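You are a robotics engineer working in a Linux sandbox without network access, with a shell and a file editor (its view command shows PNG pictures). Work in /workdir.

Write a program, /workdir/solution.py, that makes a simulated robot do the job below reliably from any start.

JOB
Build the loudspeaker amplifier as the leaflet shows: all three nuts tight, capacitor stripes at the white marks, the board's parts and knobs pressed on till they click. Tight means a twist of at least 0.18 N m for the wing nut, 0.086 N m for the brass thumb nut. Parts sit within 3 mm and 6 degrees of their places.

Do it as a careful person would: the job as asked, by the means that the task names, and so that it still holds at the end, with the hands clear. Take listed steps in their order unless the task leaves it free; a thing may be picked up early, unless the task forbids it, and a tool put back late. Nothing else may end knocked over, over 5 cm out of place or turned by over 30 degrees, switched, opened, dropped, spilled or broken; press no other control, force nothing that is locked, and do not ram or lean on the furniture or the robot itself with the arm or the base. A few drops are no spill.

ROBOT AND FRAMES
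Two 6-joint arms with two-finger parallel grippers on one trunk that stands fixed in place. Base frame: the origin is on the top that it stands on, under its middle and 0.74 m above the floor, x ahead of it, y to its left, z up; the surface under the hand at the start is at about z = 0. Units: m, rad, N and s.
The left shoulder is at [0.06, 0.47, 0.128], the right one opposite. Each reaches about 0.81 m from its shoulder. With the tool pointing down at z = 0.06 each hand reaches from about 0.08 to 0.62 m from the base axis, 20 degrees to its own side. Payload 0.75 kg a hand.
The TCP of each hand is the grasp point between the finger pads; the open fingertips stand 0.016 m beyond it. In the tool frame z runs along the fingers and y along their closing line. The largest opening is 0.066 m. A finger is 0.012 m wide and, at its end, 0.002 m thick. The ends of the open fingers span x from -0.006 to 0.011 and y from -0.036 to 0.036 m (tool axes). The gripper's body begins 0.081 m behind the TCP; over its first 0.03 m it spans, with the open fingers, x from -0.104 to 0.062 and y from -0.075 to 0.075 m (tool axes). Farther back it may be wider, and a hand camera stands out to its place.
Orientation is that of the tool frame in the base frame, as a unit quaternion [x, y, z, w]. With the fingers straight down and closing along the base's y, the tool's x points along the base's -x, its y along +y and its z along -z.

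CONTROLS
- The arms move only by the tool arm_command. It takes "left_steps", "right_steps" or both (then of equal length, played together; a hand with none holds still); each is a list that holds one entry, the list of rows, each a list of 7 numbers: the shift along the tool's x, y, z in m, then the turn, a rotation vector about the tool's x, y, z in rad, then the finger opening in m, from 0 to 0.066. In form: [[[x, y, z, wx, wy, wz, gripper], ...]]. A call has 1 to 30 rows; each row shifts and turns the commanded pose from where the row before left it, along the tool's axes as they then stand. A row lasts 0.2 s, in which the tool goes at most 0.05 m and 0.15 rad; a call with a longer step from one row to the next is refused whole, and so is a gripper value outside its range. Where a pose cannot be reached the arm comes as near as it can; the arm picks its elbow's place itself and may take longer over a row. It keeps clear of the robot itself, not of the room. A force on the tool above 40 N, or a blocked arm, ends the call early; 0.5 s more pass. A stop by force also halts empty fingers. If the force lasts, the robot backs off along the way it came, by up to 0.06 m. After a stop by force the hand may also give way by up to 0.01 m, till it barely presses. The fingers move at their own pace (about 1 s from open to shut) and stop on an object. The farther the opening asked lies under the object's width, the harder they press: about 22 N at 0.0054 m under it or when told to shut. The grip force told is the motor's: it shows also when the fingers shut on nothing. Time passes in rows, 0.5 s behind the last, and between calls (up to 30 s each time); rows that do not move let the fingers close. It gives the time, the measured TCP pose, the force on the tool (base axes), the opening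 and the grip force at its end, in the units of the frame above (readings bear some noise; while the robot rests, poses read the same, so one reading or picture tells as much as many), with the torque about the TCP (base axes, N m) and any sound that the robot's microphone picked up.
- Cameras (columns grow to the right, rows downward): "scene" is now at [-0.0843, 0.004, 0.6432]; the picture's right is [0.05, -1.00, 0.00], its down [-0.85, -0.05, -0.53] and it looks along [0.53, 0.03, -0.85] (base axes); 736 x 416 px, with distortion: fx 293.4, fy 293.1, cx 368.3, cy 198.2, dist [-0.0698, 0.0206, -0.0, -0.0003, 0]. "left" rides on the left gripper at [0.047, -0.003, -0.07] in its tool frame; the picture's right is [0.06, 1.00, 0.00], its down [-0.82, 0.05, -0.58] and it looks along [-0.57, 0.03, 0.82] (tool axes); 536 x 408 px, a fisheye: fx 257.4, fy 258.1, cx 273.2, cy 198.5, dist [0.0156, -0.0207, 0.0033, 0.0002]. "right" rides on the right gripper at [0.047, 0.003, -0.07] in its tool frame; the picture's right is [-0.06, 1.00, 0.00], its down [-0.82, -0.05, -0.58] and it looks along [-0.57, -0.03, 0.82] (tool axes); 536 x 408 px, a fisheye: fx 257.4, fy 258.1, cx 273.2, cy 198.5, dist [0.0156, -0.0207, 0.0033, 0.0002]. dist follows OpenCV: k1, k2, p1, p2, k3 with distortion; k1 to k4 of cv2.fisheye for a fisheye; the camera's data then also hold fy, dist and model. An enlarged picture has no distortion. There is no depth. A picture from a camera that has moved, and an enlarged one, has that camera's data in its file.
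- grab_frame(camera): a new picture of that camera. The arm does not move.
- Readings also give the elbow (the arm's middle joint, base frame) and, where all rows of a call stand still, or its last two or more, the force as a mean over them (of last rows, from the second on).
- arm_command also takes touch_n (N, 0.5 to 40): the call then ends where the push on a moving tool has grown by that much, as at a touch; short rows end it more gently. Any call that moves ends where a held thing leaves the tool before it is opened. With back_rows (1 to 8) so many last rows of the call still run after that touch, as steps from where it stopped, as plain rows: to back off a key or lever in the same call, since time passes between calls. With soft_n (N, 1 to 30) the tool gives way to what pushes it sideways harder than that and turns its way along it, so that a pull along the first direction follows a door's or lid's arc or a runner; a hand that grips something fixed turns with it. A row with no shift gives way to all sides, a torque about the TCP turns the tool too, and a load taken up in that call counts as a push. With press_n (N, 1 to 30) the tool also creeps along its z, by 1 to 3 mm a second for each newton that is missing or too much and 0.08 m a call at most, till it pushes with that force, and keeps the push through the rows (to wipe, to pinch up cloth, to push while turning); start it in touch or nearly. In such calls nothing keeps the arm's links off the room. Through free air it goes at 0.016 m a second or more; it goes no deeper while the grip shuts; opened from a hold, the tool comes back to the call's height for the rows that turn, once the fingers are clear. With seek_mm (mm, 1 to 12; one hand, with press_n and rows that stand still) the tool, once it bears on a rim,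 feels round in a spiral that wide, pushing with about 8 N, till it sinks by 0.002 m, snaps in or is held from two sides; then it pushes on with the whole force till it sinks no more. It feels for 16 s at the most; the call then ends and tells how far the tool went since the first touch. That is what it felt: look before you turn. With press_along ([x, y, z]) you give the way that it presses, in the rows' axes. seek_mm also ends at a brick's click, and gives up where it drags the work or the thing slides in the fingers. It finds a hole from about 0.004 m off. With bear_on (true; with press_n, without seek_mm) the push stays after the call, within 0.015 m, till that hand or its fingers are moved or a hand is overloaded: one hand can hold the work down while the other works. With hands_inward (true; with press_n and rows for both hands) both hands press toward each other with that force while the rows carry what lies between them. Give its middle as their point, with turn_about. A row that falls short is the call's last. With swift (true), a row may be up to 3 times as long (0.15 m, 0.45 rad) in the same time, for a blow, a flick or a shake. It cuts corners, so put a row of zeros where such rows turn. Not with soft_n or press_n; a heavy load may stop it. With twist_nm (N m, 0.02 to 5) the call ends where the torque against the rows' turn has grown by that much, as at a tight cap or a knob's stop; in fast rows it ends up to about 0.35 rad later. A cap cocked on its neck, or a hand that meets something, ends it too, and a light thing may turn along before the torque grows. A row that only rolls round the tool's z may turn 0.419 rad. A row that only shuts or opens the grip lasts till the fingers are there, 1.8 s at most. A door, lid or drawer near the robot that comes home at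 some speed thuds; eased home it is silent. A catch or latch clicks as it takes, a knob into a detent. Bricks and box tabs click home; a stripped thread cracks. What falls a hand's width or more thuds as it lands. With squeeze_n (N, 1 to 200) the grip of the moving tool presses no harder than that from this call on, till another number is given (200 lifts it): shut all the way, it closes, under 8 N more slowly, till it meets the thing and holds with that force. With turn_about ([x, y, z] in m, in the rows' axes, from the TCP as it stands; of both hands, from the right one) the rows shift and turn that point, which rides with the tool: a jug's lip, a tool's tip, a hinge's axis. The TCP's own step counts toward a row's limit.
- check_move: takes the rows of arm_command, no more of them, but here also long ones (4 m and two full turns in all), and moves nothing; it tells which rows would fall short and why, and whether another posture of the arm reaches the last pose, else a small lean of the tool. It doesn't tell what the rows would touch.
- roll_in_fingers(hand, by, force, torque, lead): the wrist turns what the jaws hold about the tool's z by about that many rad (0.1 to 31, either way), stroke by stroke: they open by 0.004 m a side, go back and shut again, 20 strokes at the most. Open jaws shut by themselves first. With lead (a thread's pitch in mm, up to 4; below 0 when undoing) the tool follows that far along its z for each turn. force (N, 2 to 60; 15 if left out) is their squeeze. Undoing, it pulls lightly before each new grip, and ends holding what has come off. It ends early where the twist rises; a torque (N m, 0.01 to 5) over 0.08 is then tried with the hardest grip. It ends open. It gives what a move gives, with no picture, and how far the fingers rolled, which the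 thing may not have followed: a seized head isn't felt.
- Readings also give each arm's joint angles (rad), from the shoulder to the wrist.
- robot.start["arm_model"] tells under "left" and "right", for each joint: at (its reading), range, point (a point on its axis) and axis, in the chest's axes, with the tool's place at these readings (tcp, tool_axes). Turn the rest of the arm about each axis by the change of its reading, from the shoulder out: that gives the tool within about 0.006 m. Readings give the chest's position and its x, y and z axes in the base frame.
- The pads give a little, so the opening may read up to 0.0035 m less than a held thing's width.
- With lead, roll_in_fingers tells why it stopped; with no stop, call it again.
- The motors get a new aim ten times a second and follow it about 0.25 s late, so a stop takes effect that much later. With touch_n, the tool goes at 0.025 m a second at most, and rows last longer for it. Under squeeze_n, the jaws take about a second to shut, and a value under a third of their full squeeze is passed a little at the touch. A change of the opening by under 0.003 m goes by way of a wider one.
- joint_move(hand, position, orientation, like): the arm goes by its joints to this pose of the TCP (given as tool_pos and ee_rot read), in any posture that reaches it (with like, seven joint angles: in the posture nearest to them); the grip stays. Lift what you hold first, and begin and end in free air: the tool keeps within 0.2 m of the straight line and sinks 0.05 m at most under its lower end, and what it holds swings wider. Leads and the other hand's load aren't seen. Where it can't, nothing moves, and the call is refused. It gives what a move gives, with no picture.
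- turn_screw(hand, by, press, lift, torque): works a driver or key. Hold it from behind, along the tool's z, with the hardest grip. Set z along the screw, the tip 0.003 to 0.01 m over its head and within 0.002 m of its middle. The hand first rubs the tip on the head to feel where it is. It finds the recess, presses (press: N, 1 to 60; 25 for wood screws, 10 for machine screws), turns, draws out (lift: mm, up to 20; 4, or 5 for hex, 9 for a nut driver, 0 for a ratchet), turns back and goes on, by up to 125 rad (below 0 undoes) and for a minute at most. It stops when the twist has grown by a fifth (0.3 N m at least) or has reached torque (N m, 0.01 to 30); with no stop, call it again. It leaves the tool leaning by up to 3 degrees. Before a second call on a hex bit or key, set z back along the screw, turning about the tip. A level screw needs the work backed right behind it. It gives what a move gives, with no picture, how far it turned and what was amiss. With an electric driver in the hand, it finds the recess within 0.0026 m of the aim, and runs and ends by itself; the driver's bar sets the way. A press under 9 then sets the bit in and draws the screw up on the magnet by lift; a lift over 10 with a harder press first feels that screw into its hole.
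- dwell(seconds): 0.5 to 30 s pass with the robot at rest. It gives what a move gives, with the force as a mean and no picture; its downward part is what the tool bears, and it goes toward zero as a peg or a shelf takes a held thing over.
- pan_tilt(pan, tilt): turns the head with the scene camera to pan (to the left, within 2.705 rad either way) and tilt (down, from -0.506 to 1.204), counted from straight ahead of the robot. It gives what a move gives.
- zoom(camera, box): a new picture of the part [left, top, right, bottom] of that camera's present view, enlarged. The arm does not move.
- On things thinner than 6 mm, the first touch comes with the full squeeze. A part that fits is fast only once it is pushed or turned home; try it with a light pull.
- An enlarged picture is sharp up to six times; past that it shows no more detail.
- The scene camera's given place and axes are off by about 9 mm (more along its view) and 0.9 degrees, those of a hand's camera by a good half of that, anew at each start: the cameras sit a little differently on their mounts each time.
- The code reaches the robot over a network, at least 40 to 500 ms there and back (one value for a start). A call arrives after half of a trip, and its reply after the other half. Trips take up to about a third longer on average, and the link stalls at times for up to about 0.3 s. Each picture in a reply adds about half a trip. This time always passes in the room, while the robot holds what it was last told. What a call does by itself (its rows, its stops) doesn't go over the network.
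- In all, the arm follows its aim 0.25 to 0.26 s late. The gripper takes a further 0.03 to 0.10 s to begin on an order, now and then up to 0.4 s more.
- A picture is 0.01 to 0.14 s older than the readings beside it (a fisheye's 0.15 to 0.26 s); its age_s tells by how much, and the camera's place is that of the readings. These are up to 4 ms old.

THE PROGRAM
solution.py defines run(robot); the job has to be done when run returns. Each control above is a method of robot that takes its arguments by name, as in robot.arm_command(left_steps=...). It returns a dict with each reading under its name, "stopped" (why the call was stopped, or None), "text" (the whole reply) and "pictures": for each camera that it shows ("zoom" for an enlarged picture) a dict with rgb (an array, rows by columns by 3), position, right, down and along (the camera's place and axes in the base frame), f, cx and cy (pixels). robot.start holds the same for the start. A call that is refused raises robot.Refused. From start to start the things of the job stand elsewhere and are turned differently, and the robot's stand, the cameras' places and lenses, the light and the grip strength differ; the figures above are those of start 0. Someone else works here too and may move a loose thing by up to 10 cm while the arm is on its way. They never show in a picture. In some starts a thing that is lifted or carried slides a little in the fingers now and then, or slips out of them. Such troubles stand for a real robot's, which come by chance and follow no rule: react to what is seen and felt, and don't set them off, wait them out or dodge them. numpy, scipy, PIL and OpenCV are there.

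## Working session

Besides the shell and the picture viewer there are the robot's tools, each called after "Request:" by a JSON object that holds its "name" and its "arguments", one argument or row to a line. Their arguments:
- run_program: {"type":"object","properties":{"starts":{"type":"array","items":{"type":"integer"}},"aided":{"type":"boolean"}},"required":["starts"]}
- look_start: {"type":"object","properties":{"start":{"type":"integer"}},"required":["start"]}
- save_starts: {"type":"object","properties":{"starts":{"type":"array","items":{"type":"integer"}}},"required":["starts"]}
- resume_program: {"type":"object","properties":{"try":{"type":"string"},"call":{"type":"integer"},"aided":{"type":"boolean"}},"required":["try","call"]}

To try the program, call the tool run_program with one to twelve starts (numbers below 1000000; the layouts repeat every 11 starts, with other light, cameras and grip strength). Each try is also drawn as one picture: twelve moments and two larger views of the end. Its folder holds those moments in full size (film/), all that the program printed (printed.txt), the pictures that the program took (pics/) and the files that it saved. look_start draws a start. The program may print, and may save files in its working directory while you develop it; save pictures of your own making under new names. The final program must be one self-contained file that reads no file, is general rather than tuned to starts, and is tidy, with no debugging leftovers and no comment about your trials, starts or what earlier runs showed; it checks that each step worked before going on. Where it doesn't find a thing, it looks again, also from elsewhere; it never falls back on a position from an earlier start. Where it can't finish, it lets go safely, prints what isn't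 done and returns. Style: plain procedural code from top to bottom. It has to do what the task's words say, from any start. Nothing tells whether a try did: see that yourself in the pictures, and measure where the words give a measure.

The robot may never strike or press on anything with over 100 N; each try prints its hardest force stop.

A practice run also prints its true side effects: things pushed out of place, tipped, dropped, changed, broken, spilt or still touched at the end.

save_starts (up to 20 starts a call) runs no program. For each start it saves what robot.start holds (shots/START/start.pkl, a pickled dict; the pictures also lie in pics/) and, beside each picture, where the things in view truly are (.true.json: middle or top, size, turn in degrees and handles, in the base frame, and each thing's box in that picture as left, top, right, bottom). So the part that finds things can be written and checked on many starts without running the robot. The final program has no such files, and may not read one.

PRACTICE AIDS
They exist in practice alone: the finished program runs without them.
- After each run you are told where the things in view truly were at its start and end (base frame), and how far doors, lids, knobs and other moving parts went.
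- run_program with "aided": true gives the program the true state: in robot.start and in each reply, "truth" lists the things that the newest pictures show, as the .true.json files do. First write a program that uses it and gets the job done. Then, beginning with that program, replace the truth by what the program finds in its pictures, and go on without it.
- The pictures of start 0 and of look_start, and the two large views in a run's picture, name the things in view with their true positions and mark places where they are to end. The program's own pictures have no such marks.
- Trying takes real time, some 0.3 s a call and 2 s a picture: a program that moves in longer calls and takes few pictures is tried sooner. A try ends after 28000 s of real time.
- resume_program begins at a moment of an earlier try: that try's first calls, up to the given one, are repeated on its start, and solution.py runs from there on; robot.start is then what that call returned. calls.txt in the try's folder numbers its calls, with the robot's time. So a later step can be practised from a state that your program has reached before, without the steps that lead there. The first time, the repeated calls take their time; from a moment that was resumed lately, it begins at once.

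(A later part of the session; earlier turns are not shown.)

```bash
cd /workdir && cat src/i_plan.py && cat dev/sub.py && cat mk.sh && sed -n 1,200p dev/dbg.py
```

```text
# ---------------------------------------------------------------- choosing a hand, a grip and a place

# In the leaflet's order: what carries the part, its seats there, and how far above a seat it meets its guide (mm).
STEPS = {
    'pad': ('chassis', [(*BOLT, PLATE)], 47),
    'transformer': ('chassis', [(*BOLT, 11)], 44),
    'disc': ('chassis', [(*BOLT, 41)], 14),
    'wing nut': ('chassis', [(*BOLT, 44)], 11),
    'spacer': ('chassis', [(BOARD_MIDDLE + x, y, PLATE) for x, y in STUDS], 23),
    'board': ('chassis', [(BOARD_MIDDLE, 0, 22)], 11),
    'thumb nut': ('chassis', [(BOARD_MIDDLE + x, y, 22.6) for x, y in STUDS[:2]], 9.2),
    'capacitor': ('board', CAPACITOR_SEATS, 6),
    'sink': ('board', [SINK_SEAT], 6),
    'card': ('board', [CARD_SEAT], 6),
    'fuse': ('board', [FUSE_SEAT], 6),
    'red knob': ('board', KNOB_SEATS[:1], 10),
    'black knob': ('board', KNOB_SEATS[1:], 10),
}

# Where the pads hold a part, its widths for closing lines spaced evenly round it, and how low the fingertips may reach (mm).
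GRIPS = {
    'pad': ((0, 0, 0), [56], -0.8),
    'transformer': ((0, 0, 14), [58.5], 2),
    'disc': ((0, 0, 0), [44], -0.8),
    'wing nut': ((0, 0, 6.7), [13, 32] * 2, 1.2),
    'spacer': ((0, 0, 6.5), [12], 1.2),
    'board': ((-2, 2, 9), [21.7, 15.5] * 2, 4),
    'thumb nut': ((0, 0, 7.5), [16], 2),
    'capacitor': ((0, 0, 17), [22] * 12, 2),
    'fuse': ((0, 0, 7), [4.7, 18.8] * 2, 1.2),
    'card': ((0, 0, 16), [5.6, 38] * 2, 2),
    'sink': ((0, 0, 17), [14, 36] * 2, 2),
    'red knob': ((0, 0, 8.5), [17.7], 2),
    'black knob': ((0, 0, 8.5), [17.7], 2),
}
# For each nut: its thread's pitch (mm), the turn of a stroke (rad), and two readings of the twist (N m, with the wrist's
# friction): the one to stop at, and the least that shows it tight when the fingers slip on it before that.
NUTS = {'wing nut': (1.0, np.pi, 0.34, 0.28), 'thumb nut': (0.7, 4.2, 0.24, 0.13)}
# Where the offers of a part to a bolt or stud aim in turn (mm outwards, and sideways): a blocked arm drifts outwards.
OFFERS = ((-0.6, 0), (-0.6, 0), (-0.6, 1), (-0.6, -1), (-1.6, 0), (0.5, 0))
# After so many fumbles in one grip, the hand feels for the guide.
PATIENCE = 4
PAD_POINT = np.array([3, 0, 12]) * MM
HOVER = 0.03
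PLAY = 0.009
MOVE_COST = 1.5


def free_seats(kind):
    """The seats for this kind that are still empty, in the frame of what carries them."""
    taken = [thing['seat'] for thing in WORLD['things'] if thing['kind'] == kind and thing['done']]
    return [shift(*np.array(place) * MM) for place in STEPS[kind][1]
            if all(norm(seat[:2, 3] - np.array(place[:2]) * MM) > MM for seat in taken)]


def grasps(kind):
    """The ways to hold a part: the tool's poses in the part's frame, and the widths between the fingers."""
    point, widths, floor = GRIPS[kind]
    poses, spans = [], []
    for index, pitch in ((index, pitch) for index in range(len(widths)) for pitch in np.radians(np.arange(-180, 180, 5))):
        pose = about_y(np.pi + pitch) @ shift(*-PAD_POINT)
        tips = moved(pose, [(-1.9 * MM, 0, 0.016), (8.05 * MM, 0, 0.016)]) / MM + [0, 0, point[2]]
        depth = max(widths[(index + len(widths) // 4) % len(widths)] / 2 - 0.8, 0)
        back = -np.sign(np.sin(pitch)) * min(0, depth - (-np.sign(np.sin(pitch)) * tips[:, 0]).max())
        up = max(0, floor - tips[:, 2].min()) - max(0, tips[:, 2].max() + 1 - SHAPES[kind]['high'][2] / MM) * (abs(pitch) > 1.6)
        poses.append(shift(*np.array(point) * MM) @ about_z(2 * np.pi * index / len(widths)) @ shift(back * MM, 0, up * MM) @ pose)
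        spans.append(widths[index] * MM)
    return np.array(poses), np.array(spans)


def reach_costs(hand, poses, holds, rise=HOVER, wrist=0.0):
    """How awkward each grasp of a part in each pose is for an arm, the room left aside; infinite where it can't be done."""
    upright = np.einsum('pk,gkc->pgc', poses[:, 2, :3], holds[:, :3, :3])
    where = np.nonzero((abs(upright[..., 1]) < 0.3) & (upright[..., 2] < 0) & (upright[..., 0] > -0.86) & (upright[..., 0] < 0.72))
    tools = poses[where[0]] @ holds[where[1]]
    cost = 0.4 * upright[where][:, 0] ** 2 + 10 * upright[where][:, 1] ** 2
    for height in (0, rise):
        joints = joints_for(hand, raised(tools, height)) + ARMS[hand]['offsets']
        spare = np.minimum(joints - JOINTS_LOW, JOINTS_HIGH - joints)
        cost += np.where(spare.min(1) > 0, 3 * (np.maximum(0.25 - spare, 0) ** 2).sum(1), np.inf)
    costs = np.full(upright.shape[:2], np.inf, np.float32)
    costs[where] = cost + 0.03 * joints[:, 3] ** 2 + 0.005 * (joints[:, 5] - wrist) ** 2 + 3 * np.maximum(0.9 - joints[:, 2], 0) ** 2
    return costs


def mind_room(hand, costs, poses, holds, openings, space):
    """Adds to the costs of grasps for lack of room."""
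    for opening in set(openings):
        where = np.nonzero(np.isfinite(costs) & (openings == opening))
        if len(where[0]):
            balls = hand_balls(min(opening, WIDEST))
            gap = gaps(hand, joints_for(hand, poses[where[0]] @ holds[where[1]]), balls, space)[1]
            body = np.minimum(gap[:, :len(BODY_BALLS)].min(1), gap[:, len(balls):].min(1))
            beside = gap[:, :len(balls)][:, balls[:, 2] < 0.005].min(1)
            lack = np.maximum(1 - body / 0.012, 0) + 0.4 * np.maximum(1 - beside / 0.005, 0) + np.maximum(-gap.min(1) / (0.7 * MM), 0)
            costs[where] += np.where(gap.min(1) > -3 * MM, lack, np.inf)


def free_spots(size, space):
    """Level spots with room for a part of this size: some that both arms get near, and some that are wide open."""
    spots = np.mgrid[0.06:0.52:0.015, -0.34:0.44:0.015, 0:1].reshape(3, -1).T
    spots = spots[in_work_area(spots)]
    spots[:, 2] = [level_at(spot) for spot in spots]
    clear = np.maximum((np.einsum('spc,nc->nsp', space['normal'][:, 2:], spots) - space['offset'][:, 2:]).max(2),
                       norm(spots[:, None, :2] - space['middle'][:, :2], axis=2) - space['radius'])
    clear = np.where(space['offset'][:, 1] > spots[:, 2:] + MM, clear, 1.0).min(1) - size
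    strain = np.array([norm((spots - shoulder)[:, :2], axis=1) for shoulder in SHOULDERS.values()])
    merit = np.minimum(clear, 0.03) + 0.1 * np.minimum(norm(spots[:, :2], axis=1), 0.22)
    chosen = []
    for count, excess in ((10, strain.max(0) - 0.54), (13, abs(strain[0] - 0.4) - 0.05), (16, abs(strain[1] - 0.4) - 0.05)):
        for index in np.argsort(0.3 * np.maximum(excess, 0) - merit):
            if len(chosen) < count and clear[index] > 0.006 and all(norm(spots[index] - spot) > 0.045 for spot in chosen):
                if all(abs(level_at(spots[index] + polar(size + 0.004, way, 0)) - spots[index, 2]) < MM for way in range(0, 360, 45)):
                    chosen.append(spots[index])
    return chosen


def resting_ways(kind):
    """The ways in which a part can be set down for a new grip; a round one lies with its y level."""
    ways = []
    for way in rest_poses(kind, 0.0):
        if way[2, 2] > 0.5:
            ways += [way @ spin for spin in spins(kind)]
        elif way[2, 2] > -0.5 and kind != 'wing nut':
            ways += [way @ about_z(roll) for roll in ((np.pi / 2, -np.pi / 2) if is_round(kind) else (0,))]
    return np.array(ways)


def is_round(kind):
    return len(set(GRIPS[kind][1])) == 1


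def spins(kind):
    """The turns about its axis that leave a part looking the same."""
    count = PARTS[kind][2] or 24
    return [about_z(2 * np.pi * index / count) for index in range(count)]


def seat_costs(hand, kind, goals, holds, openings, space):
    """How awkward each grasp is for putting the part on each seat; held by its tips, the wing nut tends to tilt."""
    lean = np.arccos(np.clip(-holds[:, 2, 2], -1, 1))
    entry = STEPS[kind][2] * MM
    goals = raised(goals, entry / 2 if kind in NUTS else 0.002 if kind in ('pad', 'disc') else 0.0)
    costs = reach_costs(hand, goals, holds, entry + 0.02, -2.0 * (kind in NUTS))
    costs += 25 * lean if kind in NUTS else 9 * lean ** 2 + 0.5 * (openings > 0.02) if kind == 'fuse' else 1.5 * lean ** 2
    costs += 6 * (openings > 0.03) * (kind == 'wing nut')
    mind_room(hand, costs, goals, holds, openings, space)
    return costs


def plan(thing, holder=None):
    """The next move for a part: straight to a seat, or to a resting place from which it gets there in the fewest moves.

    For a part that a hand holds already, the move starts from that grip; after many fumbles, it has to be set down first.
    After many tries, chance has a say in the grasp.
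    """
    kind, space = thing['kind'], room(thing)
    pose = tool_pose(holder) @ thing['grip'] if holder else thing['pose']
    holds, widths = grasps(kind)
    lying = is_round(kind) and abs(pose[2, 2]) < 0.7
    rolled = about_z(np.arctan2(-thing['grip'][1, 0], thing['grip'][1, 1]) if holder and is_round(kind) else
                     np.arctan2(pose[2, 1], pose[2, 0]) if lying else 0.0)
    ends = [np.eye(4)] + [shift(z=0.012) @ about_y(np.pi)] * int(kind == 'spacer' and lying)
    starts, ways = np.array([pose @ rolled @ end @ spin for end in ends for spin in spins(kind)]), resting_ways(kind)
    if kind == 'capacitor' or holder:
        holds, starts, ways = rolled @ holds, starts @ inv(rolled), ways @ inv(rolled)
    if holder:
        holds, widths = np.vstack([holds, inv(thing['grip'])[None]]), np.r_[widths, thing['width']]
        taking = np.full((len(ARMS), 1, len(holds)), np.inf)
        taking[list(ARMS).index(holder), 0, -1] = 0
    else:
        taking = np.array([reach_costs(hand, starts, holds) for hand in ARMS])
        for hand, costs in zip(ARMS, taking):
            mind_room(hand, costs, starts, holds, widths + PLAY, space)
        taking += WORLD['dice'].uniform(0, 0.3 * np.clip(thing['tries'] - 3, 0, 5), taking.shape)
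    seats = [seat @ spin for seat in free_seats(kind) for spin in spins('thumb nut' if kind in NUTS else kind)]
    goals = pose_of(STEPS[kind][0]) @ np.array(seats)
    seating = np.array([seat_costs(hand, kind, goals, holds, widths + 0.7 * PLAY, space) for hand in ARMS])
    if holder and thing['fumbles'] > (1 if STEPS[kind][0] == 'board' else PATIENCE):
        seating[..., -1] = np.inf
    spots = free_spots(SHAPES[kind]['size'], space) if (taking + seating.min(1)[:, None]).min() > MOVE_COST else []
    slots = [slot @ spin for slot in tray_seats(kind) for spin in spins(kind)
             if spots and kind == 'fuse' and thing['fumbles'] < 3 and not near(things_in_place(thing), slot[:3, 3], 0.008)]
    rests = np.array([shift(*spot) @ way for spot in spots for way in ways] + slots).reshape(-1, 4, 4)
    resting = np.array([reach_costs(hand, rests, holds) for hand in ARMS])
    checked = np.zeros(len(rests), bool)
    while True:
        onward, ahead = seating.min(1), np.full(len(rests), np.inf, np.float32)
        for _ in range(3 if spots else 0):
            ahead = np.minimum(ahead, MOVE_COST + (resting + onward[:, None]).min((0, 2)))
            onward = np.minimum(onward, (resting + ahead[:, None]).min(1))
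        total = taking + onward[:, None]
        if np.isinf(total.min()):
            note('no plan', kind, pose[:3, 3].round(3), np.isfinite(taking).sum((1, 2)), np.isfinite(seating).sum((1, 2)), len(spots))  # DBG
            return dict(cost=np.inf)
        arm, start, hold = np.unravel_index(total.argmin(), total.shape)
        move = dict(thing=thing, hand=list(ARMS)[arm], cost=float(total.min()), width=widths[hold], start=starts[start], hold=holds[hold])
        if seating[arm, :, hold].min() <= onward[arm, hold]:
            return dict(move, seat=seats[seating[arm, :, hold].argmin()], goal=goals[seating[arm, :, hold].argmin()])
        rest = (resting[arm, :, hold] + ahead).argmin()
        if checked[rest]:
            return dict(move, seat=None, goal=rests[rest], slot=rest >= len(rests) - len(slots))
        there = slice(rest - rest % len(ways), rest - rest % len(ways) + len(ways))
        for hand, costs in zip(ARMS, resting):
            mind_room(hand, costs[there], rests[there], holds, widths + PLAY, space)
        checked[there] = True


def plan_rescue(thing):
    """A move that only gets a part out of a tight place or an odd pose: any grasp across its middle, brushing its neighbours."""
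    shape, pose = SHAPES[thing['kind']], thing['pose']
    tools = np.array([shift(*moved(pose, shape['centre']) + rise * UP) @ about_z(turn) @ about_y(np.pi + lean) @ shift(*-PAD_POINT)
                      for turn in np.radians(np.arange(0, 360, 10)) for lean in (-0.8, -0.4, 0, 0.4) for rise in (0, 0.004)])
    holds, widths = inv(pose) @ tools, np.ptp(moved(pose, shape['point']) @ tools[:, :3, 1].T, axis=0).round(3)
    costs = np.array([reach_costs(hand, pose[None], holds) for hand in ARMS]) + np.where(widths < 0.061, 100 * widths, np.inf)
    for hand, cost in zip(ARMS, costs):
        mind_room(hand, cost, pose[None], holds, widths + PLAY, room(thing, -MM))
    costs += WORLD['dice'].uniform(0, 0.2 * thing['tries'], costs.shape)
    arm, _, hold = np.unravel_index(costs.argmin(), costs.shape)
    return dict(thing=thing, hand=list(ARMS)[arm], cost=float(costs.min()), width=widths[hold], start=pose, hold=holds[hold])
def sub(f,*pairs):
    s=open(f).read()
    for a,b in zip(pairs[::2],pairs[1::2]):
        assert s.count(a)==1,(f,a[:60],s.count(a))
        s=s.replace(a,b)
    open(f,'w').write(s)
def between(f,a,b,new):
    s=open(f).read();i=s.index(a);j=s.index(b,i+1) if b else len(s)
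    open(f,'w').write(s[:i]+new+s[j:])
#!/bin/sh
cd /workdir; cat "$@" > solution.py; python3 -m py_compile solution.py

# ---- development helpers (never part of the final file)
import pickle, time, os, copy
np.set_printoptions(precision=2, suppress=True, linewidth=200)
DBG = dict(calls=0, pics=0, time=0.0, t0=time.time(), truth=None)
def _txt(a):
    if isinstance(a, (float, np.floating)): return '%.3g' % a
    return str(a)
def note(*a):
    with open('notes.txt', 'a') as f: f.write('[%d p%d %.0fs %.0fm] ' % (DBG['calls'], DBG['pics'], DBG['time'], (time.time() - DBG['t0']) / 60) + ' '.join(_txt(x) for x in a) + '\n')
def _dump(x):
    with open('log.pkl', 'ab') as f: pickle.dump(x, f)
def note_call(control, arguments, reply):
    DBG['calls'] += 1; DBG['time'] = reply.get('time', DBG['time']); DBG['pics'] += len(reply.get('pictures') or {})
    if 'sound' in reply['text'].lower() or 'click' in reply['text'] or 'heard' in reply['text']: note('SOUND', [l for l in reply['text'].split('\n') if not l.startswith(('left', 'right', 'chest', 'head', 'time'))])
    if reply.get('truth') is not None: DBG['truth'] = reply['truth']
    _dump(dict(what='call', n=DBG['calls'], pic=DBG['pics'], control=control, arguments=arguments,
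               reply={k: v for k, v in reply.items() if k != 'pictures' and (k != 'truth' or reply.get('pictures'))},
               tools={h: tool_pose(h) for h in ARMS}))
def _state(full=False):
    arms = {h: {k: v for k, v in a.items() if full or k not in ('lens', 'views')} for h, a in ARMS.items()}
    world = {k: v for k, v in WORLD.items() if k != 'robot' and (full or k not in ('scene lens', 'bench', 'obstacles'))}
    if full:
        for d, k in [(a, 'lens') for a in arms.values()] + [(world, 'scene lens')]:
            if k in d: d[k] = dict(d[k], rgb=np.zeros(d[k]['rgb'].shape[:2] + (0,), 'u1'))
    return world, arms
def note_picture(tag, picture):
    _dump(dict(what='picture', tag=tag, n=DBG['calls'], pic=DBG['pics'], picture={k: v for k, v in picture.items() if k != 'rgb'}, state=_state()))
def checkpoint(tag='', *extra):
    with open('state_%04d.pkl' % DBG['calls'], 'wb') as f: pickle.dump((_state(True), DBG['calls'], extra), f)
    note('CHECKPOINT', tag)
def restore(robot, path):
    (world, arms), DBG['calls'], *extra = pickle.load(open(path, 'rb'))
    WORLD.update(world, robot=robot); ARMS.update(arms); take_readings(robot.start)
    for a in ARMS.values(): a.setdefault('aim', np.eye(4)); a.setdefault('loaded', False)
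    WORLD.setdefault('misses', []); WORLD.setdefault('clicked', False); WORLD.setdefault('dice', np.random.default_rng(0))
    for t in WORLD['things']: t.setdefault('seat', None); t.setdefault('fumbles', 0); t.setdefault('last', WORLD['mat'])
    return extra[0] if extra else None
def note_fit(tag, picture, things, others=()):
    im = np.ascontiguousarray(picture['rgb'][:, :, ::-1])
    for i, (s, T) in enumerate(things):
        e = outline(picture, s, T, [t for j, t in enumerate(things) if j != i] + list(others), 6)
        if len(e['spot']) == 0: continue
        off, m = match_edges(picture, e, 2)
        for p, a, b in zip(e['spot'], off, m):
            cv2.circle(im, tuple(int(v) for v in p * 8), 7, (0, 255, 0) if abs(a) < 1 and b > 0.3 else (255, 0, 255), -1, cv2.LINE_AA, 3)
    cv2.putText(im, '%d %s' % (DBG['calls'], tag), (4, 18), 0, 0.6, (0, 255, 255), 2)
    os.makedirs('fits', exist_ok=True)
    cv2.imwrite('fits/%04d_%s.jpg' % (DBG['calls'], tag.replace(' ', '_')), im)
def note_scene(picture):
    os.makedirs('fits', exist_ok=True)
    cv2.imwrite('fits/%04d_scene.jpg' % DBG['calls'], picture['rgb'][:, :, ::-1])
    _dump(dict(what='scene', n=DBG['calls'], picture={k: v for k, v in picture.items() if k != 'rgb'}, state=_state()))
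def crashed(troubles):
    import traceback
    note('CRASH', traceback.format_exc().replace('\n', ' | ')[-900:])
    if troubles > 5: raise RuntimeError('crashes')
    return True
def overtime():
    late = time.time() - DBG['t0'] > 60 * CAP_MIN
    if late: note('OVERTIME')
    return late
def give_up(kind):
    note('GIVE UP', kind)
    for h, a in ARMS.items():
        if a['held'] and a['width'] > SHUT and a['held']['seat'] is None: lay_down(h)
    for t in WORLD['things']:
        if t['seat'] is not None and not t['done']: t['done'] = True
    if kind == 'board': raise RuntimeError('no board')
    recover(kind)
    return True
CAP_MIN = 105
```

```bash
cd /workdir && cat dev/xp.py | head -60; grep -n "def things_in_place" -A14 src/e_survey.py; grep -n "def follow_fixture" -A22 src/e_survey.py; grep -n "_SCORE" src/e_survey.py | head
```

```text
TN = ['wing']
def tru():
    return [(x['name'][:12], x['centre'], x['foot_top_z'], x['yaw'], x['tilt']) for x in DBG['truth'] or [] if any(n in x['name'] for n in TN)]
def snap(hand, tag, points=None):
    p = hand_picture(hand, points); note_fit(tag, p, [])
    note('truth', tag, tru())
def say(r, hand, tag=''):
    t = [l for l in r['text'].split('\n') if not l.startswith(('left', 'right', 'chest', 'head', 'time'))]
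    T = tool_pose(hand)
    note(' ', tag, 'xyz', T[:3, 3] * 1000, 'q6 %.3f w %.1f' % (ARMS[hand]['joints'][5], ARMS[hand]['width'] * 1000), 'F', r[hand + '_ft_force'], 'Tz %.3f' % (read_pose(r, hand)[:3, 2] @ r[hand + '_wrist_torque']), r['stopped'], t)
    return r
15:def things_in_place(but=None):
16-    return [(SHAPES[thing['kind']], thing['pose']) for thing in WORLD['things']
17-            if thing is not but and thing['pose'] is not None]
18-
19-
20-def near(things, point, radius):
21-    return [(shape, pose) for shape, pose in things if norm(moved(pose, shape['centre']) - point) < radius + shape['size']]
22-
23-
24-def pose_of(carrier):
25-    return WORLD[carrier] if carrier in FIXTURES else next(thing['pose'] for thing in WORLD['things'] if thing['kind'] == carrier)
26-
27-
28-def follow_fixture(kind, old, new):
29-    """Slides a tray, or the chassis with all that is on it, as a frame on it has gone from one pose to another."""
28:def follow_fixture(kind, old, new):
29-    """Slides a tray, or the chassis with all that is on it, as a frame on it has gone from one pose to another."""
30-    change = shift(*new[:2, 3]) @ about_z(twist_between(old, new)[5]) @ shift(*-old[:2, 3])
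31-    WORLD[kind] = change @ WORLD[kind]
32-    for thing in WORLD['things']:
33-        if kind == 'chassis' and thing['seat'] is not None and thing['pose'] is not None:
34-            thing['pose'] = change @ thing['pose']
35-
36-
37-def level_at(point):
38-    """The height of the surface that a small thing would rest on here."""
39-    level = 0.0
40-    decks = [(WORLD[kind], size, height) for kind, size, height in
41-             (('small tray', (113, 82), 14), ('large tray', (135, 90), 8), ('chassis', (135, 70), PLATE))]
42-    decks += [(WORLD['large tray'] @ shift(0.098, y), (13, 13), 20) for y in (-0.048, 0.048)]
43-    decks += [(thing['pose'], (75, 55), 0) for thing in WORLD['things'] if thing['kind'] == 'board' and thing['done']]
44-    for pose, size, height in decks:
45-        if (abs(moved(inv(pose), point)[:2]) < np.array(size) * MM).all():
46-            level = max(level, pose[2, 3] + height * MM)
47-    return level
48-
49-
50-def tray_seats(kind):
6:GOOD_SCORE, SURE_SCORE = 0.33, 0.6
235:    if sum(one['score'] > SURE_SCORE for one in found) < len(wanted):
244:        if candidate['score'] > GOOD_SCORE and in_work_area(middle) and all(norm(middle - other) > 0.011 for other in taken):
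```

```bash
cd /workdir && grep -n "pop" runs/025_start155/notes.txt | cut -c1-200; grep -n "sink" runs/025_start155/notes.txt | grep -v "\] sink " | cut -c1-170 | tail -22; grep -n "'sink'" src/c_parts.py | cut -c1-260; cat dev/calls.py
```

```text
698:[770 p144 1446s 52m] SOUND ['heard: pop']
18:[24 p21 8s 1m] find sink 14 [0.01, 0.03, 0.02, 0.03, 0.05, 0.01, 0.06, 0.09, 0.07, 0.05, 0.64, 0.14, 0.02, 0.06]
19:[24 p21 8s 1m] found sink 1 [array([ 0.06, -0.25,  0.01])]
670:[746 p139 1401s 51m] CHECKPOINT advance sink
671:[746 p139 1401s 51m] MOVE sink right 1.38 seat [ 0.24 -0.    0.02] lean 40 w 0.036 None
673:[748 p140 1407s 51m] look sink 0.52 1 [ -0.36   0.56  -0.49  13.99 -36.09  -0.32]
679:[755 p141 1417s 51m] in hand sink still 0.49 [0.07 0.06 0.52] CHOSEN
680:[755 p141 1417s 51m] in hand sink slid 0.489 [0.05 0.16 1.64] 
682:[758 p142 1427s 52m] in hand sink still 0.359 [-0.39 -0.1  -9.08] CHOSEN
683:[758 p142 1427s 52m] in hand sink slid 0.361 [ -0.68  -0.12 -22.85] 
684:[758 p142 1427s 52m] in hand sink slid 0.355 [ -0.48  -0.37 -22.11] 
694:[769 p144 1441s 52m] truth done sink []
73:TRAY_HOLES = {'capacitor': ((90, 52), (90, 0)), 'sink': ((90, -52),), 'card': ((45, 39),), 'fuse': ((45, -39),)}
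97:    'sink': [box('black', 0, 0, 36, 4, 0, 30)] + [box('black', x, 0, 1.4, 14, 0, 30) for x in np.linspace(-17.3, 17.3, 8)]
117:    'sink': (1, 'black', 2), 'black knob': (2, 'black', 0), 'disc': (1, 'grey', 0), 'spacer': (4, 'white', 0),
import sys,pickle,glob,numpy as np
np.set_printoptions(precision=1,suppress=True,linewidth=220)
def readlog(d):
    with open(d+'/log.pkl','rb') as f:
        while True:
            try: yield pickle.load(f)
            except EOFError: return
d=sorted(glob.glob('/workdir/runs/*_start%s'%sys.argv[1]))[-1];a,b=int(sys.argv[2]),int(sys.argv[3])
for e in readlog(d):
    if e['what']=='call' and a<=e['n']<=b and e['control']!='zoom':
        r=e['reply'];A=e['arguments'];h='left' if 'left_steps' in A else 'right' if 'right_steps' in A else None
        if not h: print(e['n'],e['control']);continue
        rows=np.array(A[h+'_steps'][0]);T=e['tools'][h]
        print(e['n'],h[0],len(rows),'d',rows[:,:3].sum(0)*1000,'r',np.degrees(rows[:,3:6].sum(0)),'g%.0f'%(rows[-1,6]*1000),{k:v for k,v in A.items() if 'steps' not in k and k!='press_along'} or '','->',T[:3,3]*1000,'lean%.0f'%np.degrees(np.arccos(-T[2,2])),'w%.1f'%(r[h+'_width']*1000),'F',np.array(r[h+'_ft_force']),(r['stopped'] or '')[:50],r.get('heard') or '')
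```

```bash
cd /workdir && python3 dev/calls.py 155 753 772; sed -n 685,702p runs/025_start155/notes.txt | cut -c1-170
```

```text
753 r 2 d [0. 0. 0.] r [0. 0. 0.] g0  -> [  79.2 -232.1   17.6] lean48 w35.0 F [-0.2  2.2  7.6]  
754 r 8 d [-22.8  -5.1 -29.1] r [ 0.4  1.3 -1.7] g0  -> [  80.4 -233.    47.9] lean48 w35.0 F [-0.6 -0.7 -6.9]  
756 r 26 d [ -56.4 -135.4 -160.6] r [ 10.4 -10.6 166.4] g0  -> [221.1 -31.2  89.9] lean39 w35.0 F [ -9.1 -12.8  -0.8]  
757 r 14 d [-45.1  15.8  -7.9] r [-1.8 -0.9 40.7] g0  -> [252.3  -2.8  81.2] lean39 w35.0 F [2.  2.7 4.4]  
760 r 2 d [-7.1 -3.1 10.3] r [0.2 1.2 0.4] g0  -> [252.2  -3.7  67.7] lean41 w35.0 F [1.1 0.7 3.5]  
761 r 2 d [ 6.2  1.7 -7.7] r [-1.  -1.5 -1.4] g0  -> [253.3  -3.1  65.4] lean40 w35.0 F [13.1 16.8 -1. ]  
762 r 3 d [-10.7  -2.8  15.5] r [0.9 1.3 1.1] g0  -> [252.3  -3.9  59.1] lean40 w35.0 F [2.6 2.7 3.7]  
763 r 2 d [-3.6 -0.8  2.8] r [ 0.1 -0.3 -0. ] g0  -> [252.2  -3.3  55.2] lean40 w35.0 F [1.9 2.7 4.3]  
764 r 5 d [-5.2 -0.5  5.8] r [-0. -0.  0.] g0  -> [251.3  -3.8  47.7] lean41 w35.0 F [-1.1 -1.1  5. ]  
765 r 10 d [0. 0. 0.] r [0. 0. 0.] g0 {'press_n': 6} -> [251.8  -3.7  46.8] lean41 w34.9 F [4.  5.3 8.1]  snap
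766 r 1 d [ 4.   0.5 -4.5] r [-0.4 -0.3 -0.3] g0  -> [251.8  -3.7  46.9] lean41 w34.9 F [13.4 16.2  7.1]  
767 r 2 d [0. 0. 0.] r [0. 0. 0.] g42  -> [250.4  -5.   42.3] lean40 w42.0 F [5.7 7.2 1.4]  
768 r 8 d [ 23.7   2.8 -25.2] r [-0.4 -0.9 -0.6] g42  -> [248.6  -5.7  65.1] lean40 w42.0 F [ 1.2  0.8 -6.6]  
770 r 23 d [  16.5 -158.   -61.5] r [ 20.2 -24.1 -93.2] g24  -> [ 383.6 -151.7   81. ] lean2 w34.6 F [0.8 0.6 3.6]  pop
772 r 4 d [ 2.4  1.6 27.3] r [0.2 0.6 0.6] g15  -> [ 388.6 -149.3   63.1] lean2 w34.7 F [ 4.5  3.4 13. ]  
[759 p143 1427s 52m] seat board 0.41 0.591 460 [-0.18 -0.57  0.47  0.51  0.52  0.57]
[761 p143 1430s 52m] lower [0.93 0.71 9.96 1.07]
[762 p143 1432s 52m] lower [-0.15 -0.2   3.76 -1.21]
[763 p143 1432s 52m] lower [-0.2   0.39 -0.22 -0.9 ]
[763 p143 1432s 52m] offered [-0.19  0.41  8.28 -4.22  0.77 -0.9 ]
[764 p143 1434s 52m] sink 0.903 0.5
[764 p143 1434s 52m] sunk [ 0.06 -1.2   0.9 ]
[765 p143 1437s 52m] SOUND ['heard: snap']
[765 p143 1437s 52m] pressed 6 False [-0.14 -0.83  0.02]
[769 p144 1441s 52m] truth done sink []
[769 p144 1441s 52m] CHECKPOINT advance card
[769 p144 1441s 52m] MOVE card right 0.00805 seat [ 0.21 -0.03  0.03] lean 0 w 0.0056 None
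[769 p144 1441s 52m] route right 4 2
[770 p144 1446s 52m] SOUND ['heard: pop']
[771 p145 1446s 52m] look card 0.597 0.991 [  1.09   0.71   0.36  31.9  -32.94  -0.71]
[773 p145 1450s 52m] lower [ 1.82  1.03 20.31  0.04]
[774 p145 1452s 52m] lower [ 14.48  -2.13  12.89 -21.63]
[775 p145 1454s 52m] lower [-2.72 -3.42 -8.55  2.78]
```

```bash
cd /workdir && cat dev/drop.py | head -50; cat dev/v1.py | head -40; for d in runs/02[45]_start*; do n=$(ls $d/fits/*_scene.jpg 2>/dev/null | wc -l); [ $n -gt 0 ] && echo -n "$(basename $d):$(ls $d/fits/*_scene.jpg | xargs -n1 basename | cut -c1-4 | tr '\n' ',') "; done
```

```text
# ---- practice drops (never part of the final file)
_dice = np.random.default_rng()
_sits, _bring, _recover = sits_as_planned, bring, recover
_CHANCE = {'pad': 0.08, 'transformer': 0.15, 'disc': 0.08, 'wing nut': 0.2, 'spacer': 0.04, 'board': 0.5, 'thumb nut': 0.2, 'capacitor': 0.25,
           'sink': 0.4, 'card': 0.4, 'fuse': 0.4, 'red knob': 0.25, 'black knob': 0.12}
def _drop(hand, how):
    t = ARMS[hand]['held']; t['dropped'] = t.get('dropped', 0) + 1
    note('DROP', t['kind'], how, tool_pose(hand)[:3, 3] * 1000)
    v = [*_dice.normal(0, 0.002, 2), -0.003]
    send(hand, [[*map(float, v), 0.0, 0.0, 0.0, float(min(ARMS[hand]['width'] + 0.006, WIDEST))]] * 3)
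    raise RuntimeError('dropped for practice')
def _due(t):
    if 'fate' not in t: t['fate'] = _dice.random() < _CHANCE[t['kind']]
    return t.get('dropped', 0) < 1 and t['fate']
def sits_as_planned(move):
    t = move['thing']
    if t['doubt'] == JUST_TAKEN and _due(t) and _dice.random() < 0.55: _drop(move['hand'], 'lift')
    return _sits(move)
def bring(move, height):
    t, hand = move['thing'], move['hand']
    if _due(t):
        way = route(hand, joints_for(hand, raised(move['goal'], height) @ inv(t['grip'])))
        if way:
            path = sweep(hand, way); follow(hand, path[:max(1, int(len(path) * _dice.uniform(0.05, 0.6)))]); _drop(hand, 'carry')
    return _bring(move, height)
def recover(kind):
    _recover(kind); TN[:] = [kind.split()[0] if 'knob' not in kind else 'knob']; note('TRUE', tru())
CAP_MIN = 125
exec(open('dev/fake.py').read())
def loadstate(run,n=None):
    fs=sorted(glob.glob('/workdir/runs/%s*/state_*.pkl'%run))
    f=fs[-1] if n is None else [f for f in fs if int(f[-8:-4])<=n][-1]
    (w,a),c,extra=pickle.load(open(f,'rb'));WORLD.clear();WORLD.update(w);ARMS.clear();ARMS.update(a);return c
if __name__=='__main__' and sys.argv[0].endswith('v1.py'):
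  for s in (113,114,115):
    loadstate('021_start%d'%s)
    for h in ARMS:
        q=ARMS[h]['joints'];c,g=gaps(h,q[None],hand_balls(WIDEST),room(None,0.0))
        print(s,h,q,tool_pose(h)[:3,3],'gap',g.min(),len(ARMS[h]['views']),ARMS[h]['offsets'])
024_start135:0456,0675,1080, 024_start136:0766,0858, 024_start137:0139,0228,0259,0290,0322,0353,1501,1530,1575,1678,1780,1812,1843, 024_start138:0924, 024_start139:0138,0198,0222,0733,0928,1098,1159, 024_start140:0187,0574,0853,0914,0994,1052,1130,1330, 024_start141:0783,0844,1006,1035,1055,1075,1095, 024_start142:0202,0494,0858,1032, 024_start143:0344,0517,0823,1111,1169, 024_start144:0106,0266,0300,0334,0368,0402,0433,0572,0837,0947,1082, 024_start145:0725,0854,0941, 024_start154:0166,1007,1027,1054,1101,1141, 025_start133:0384, 025_start148:0118, 025_start149:0397, 025_start155:0804, 025_start165:0489,1043, 
```

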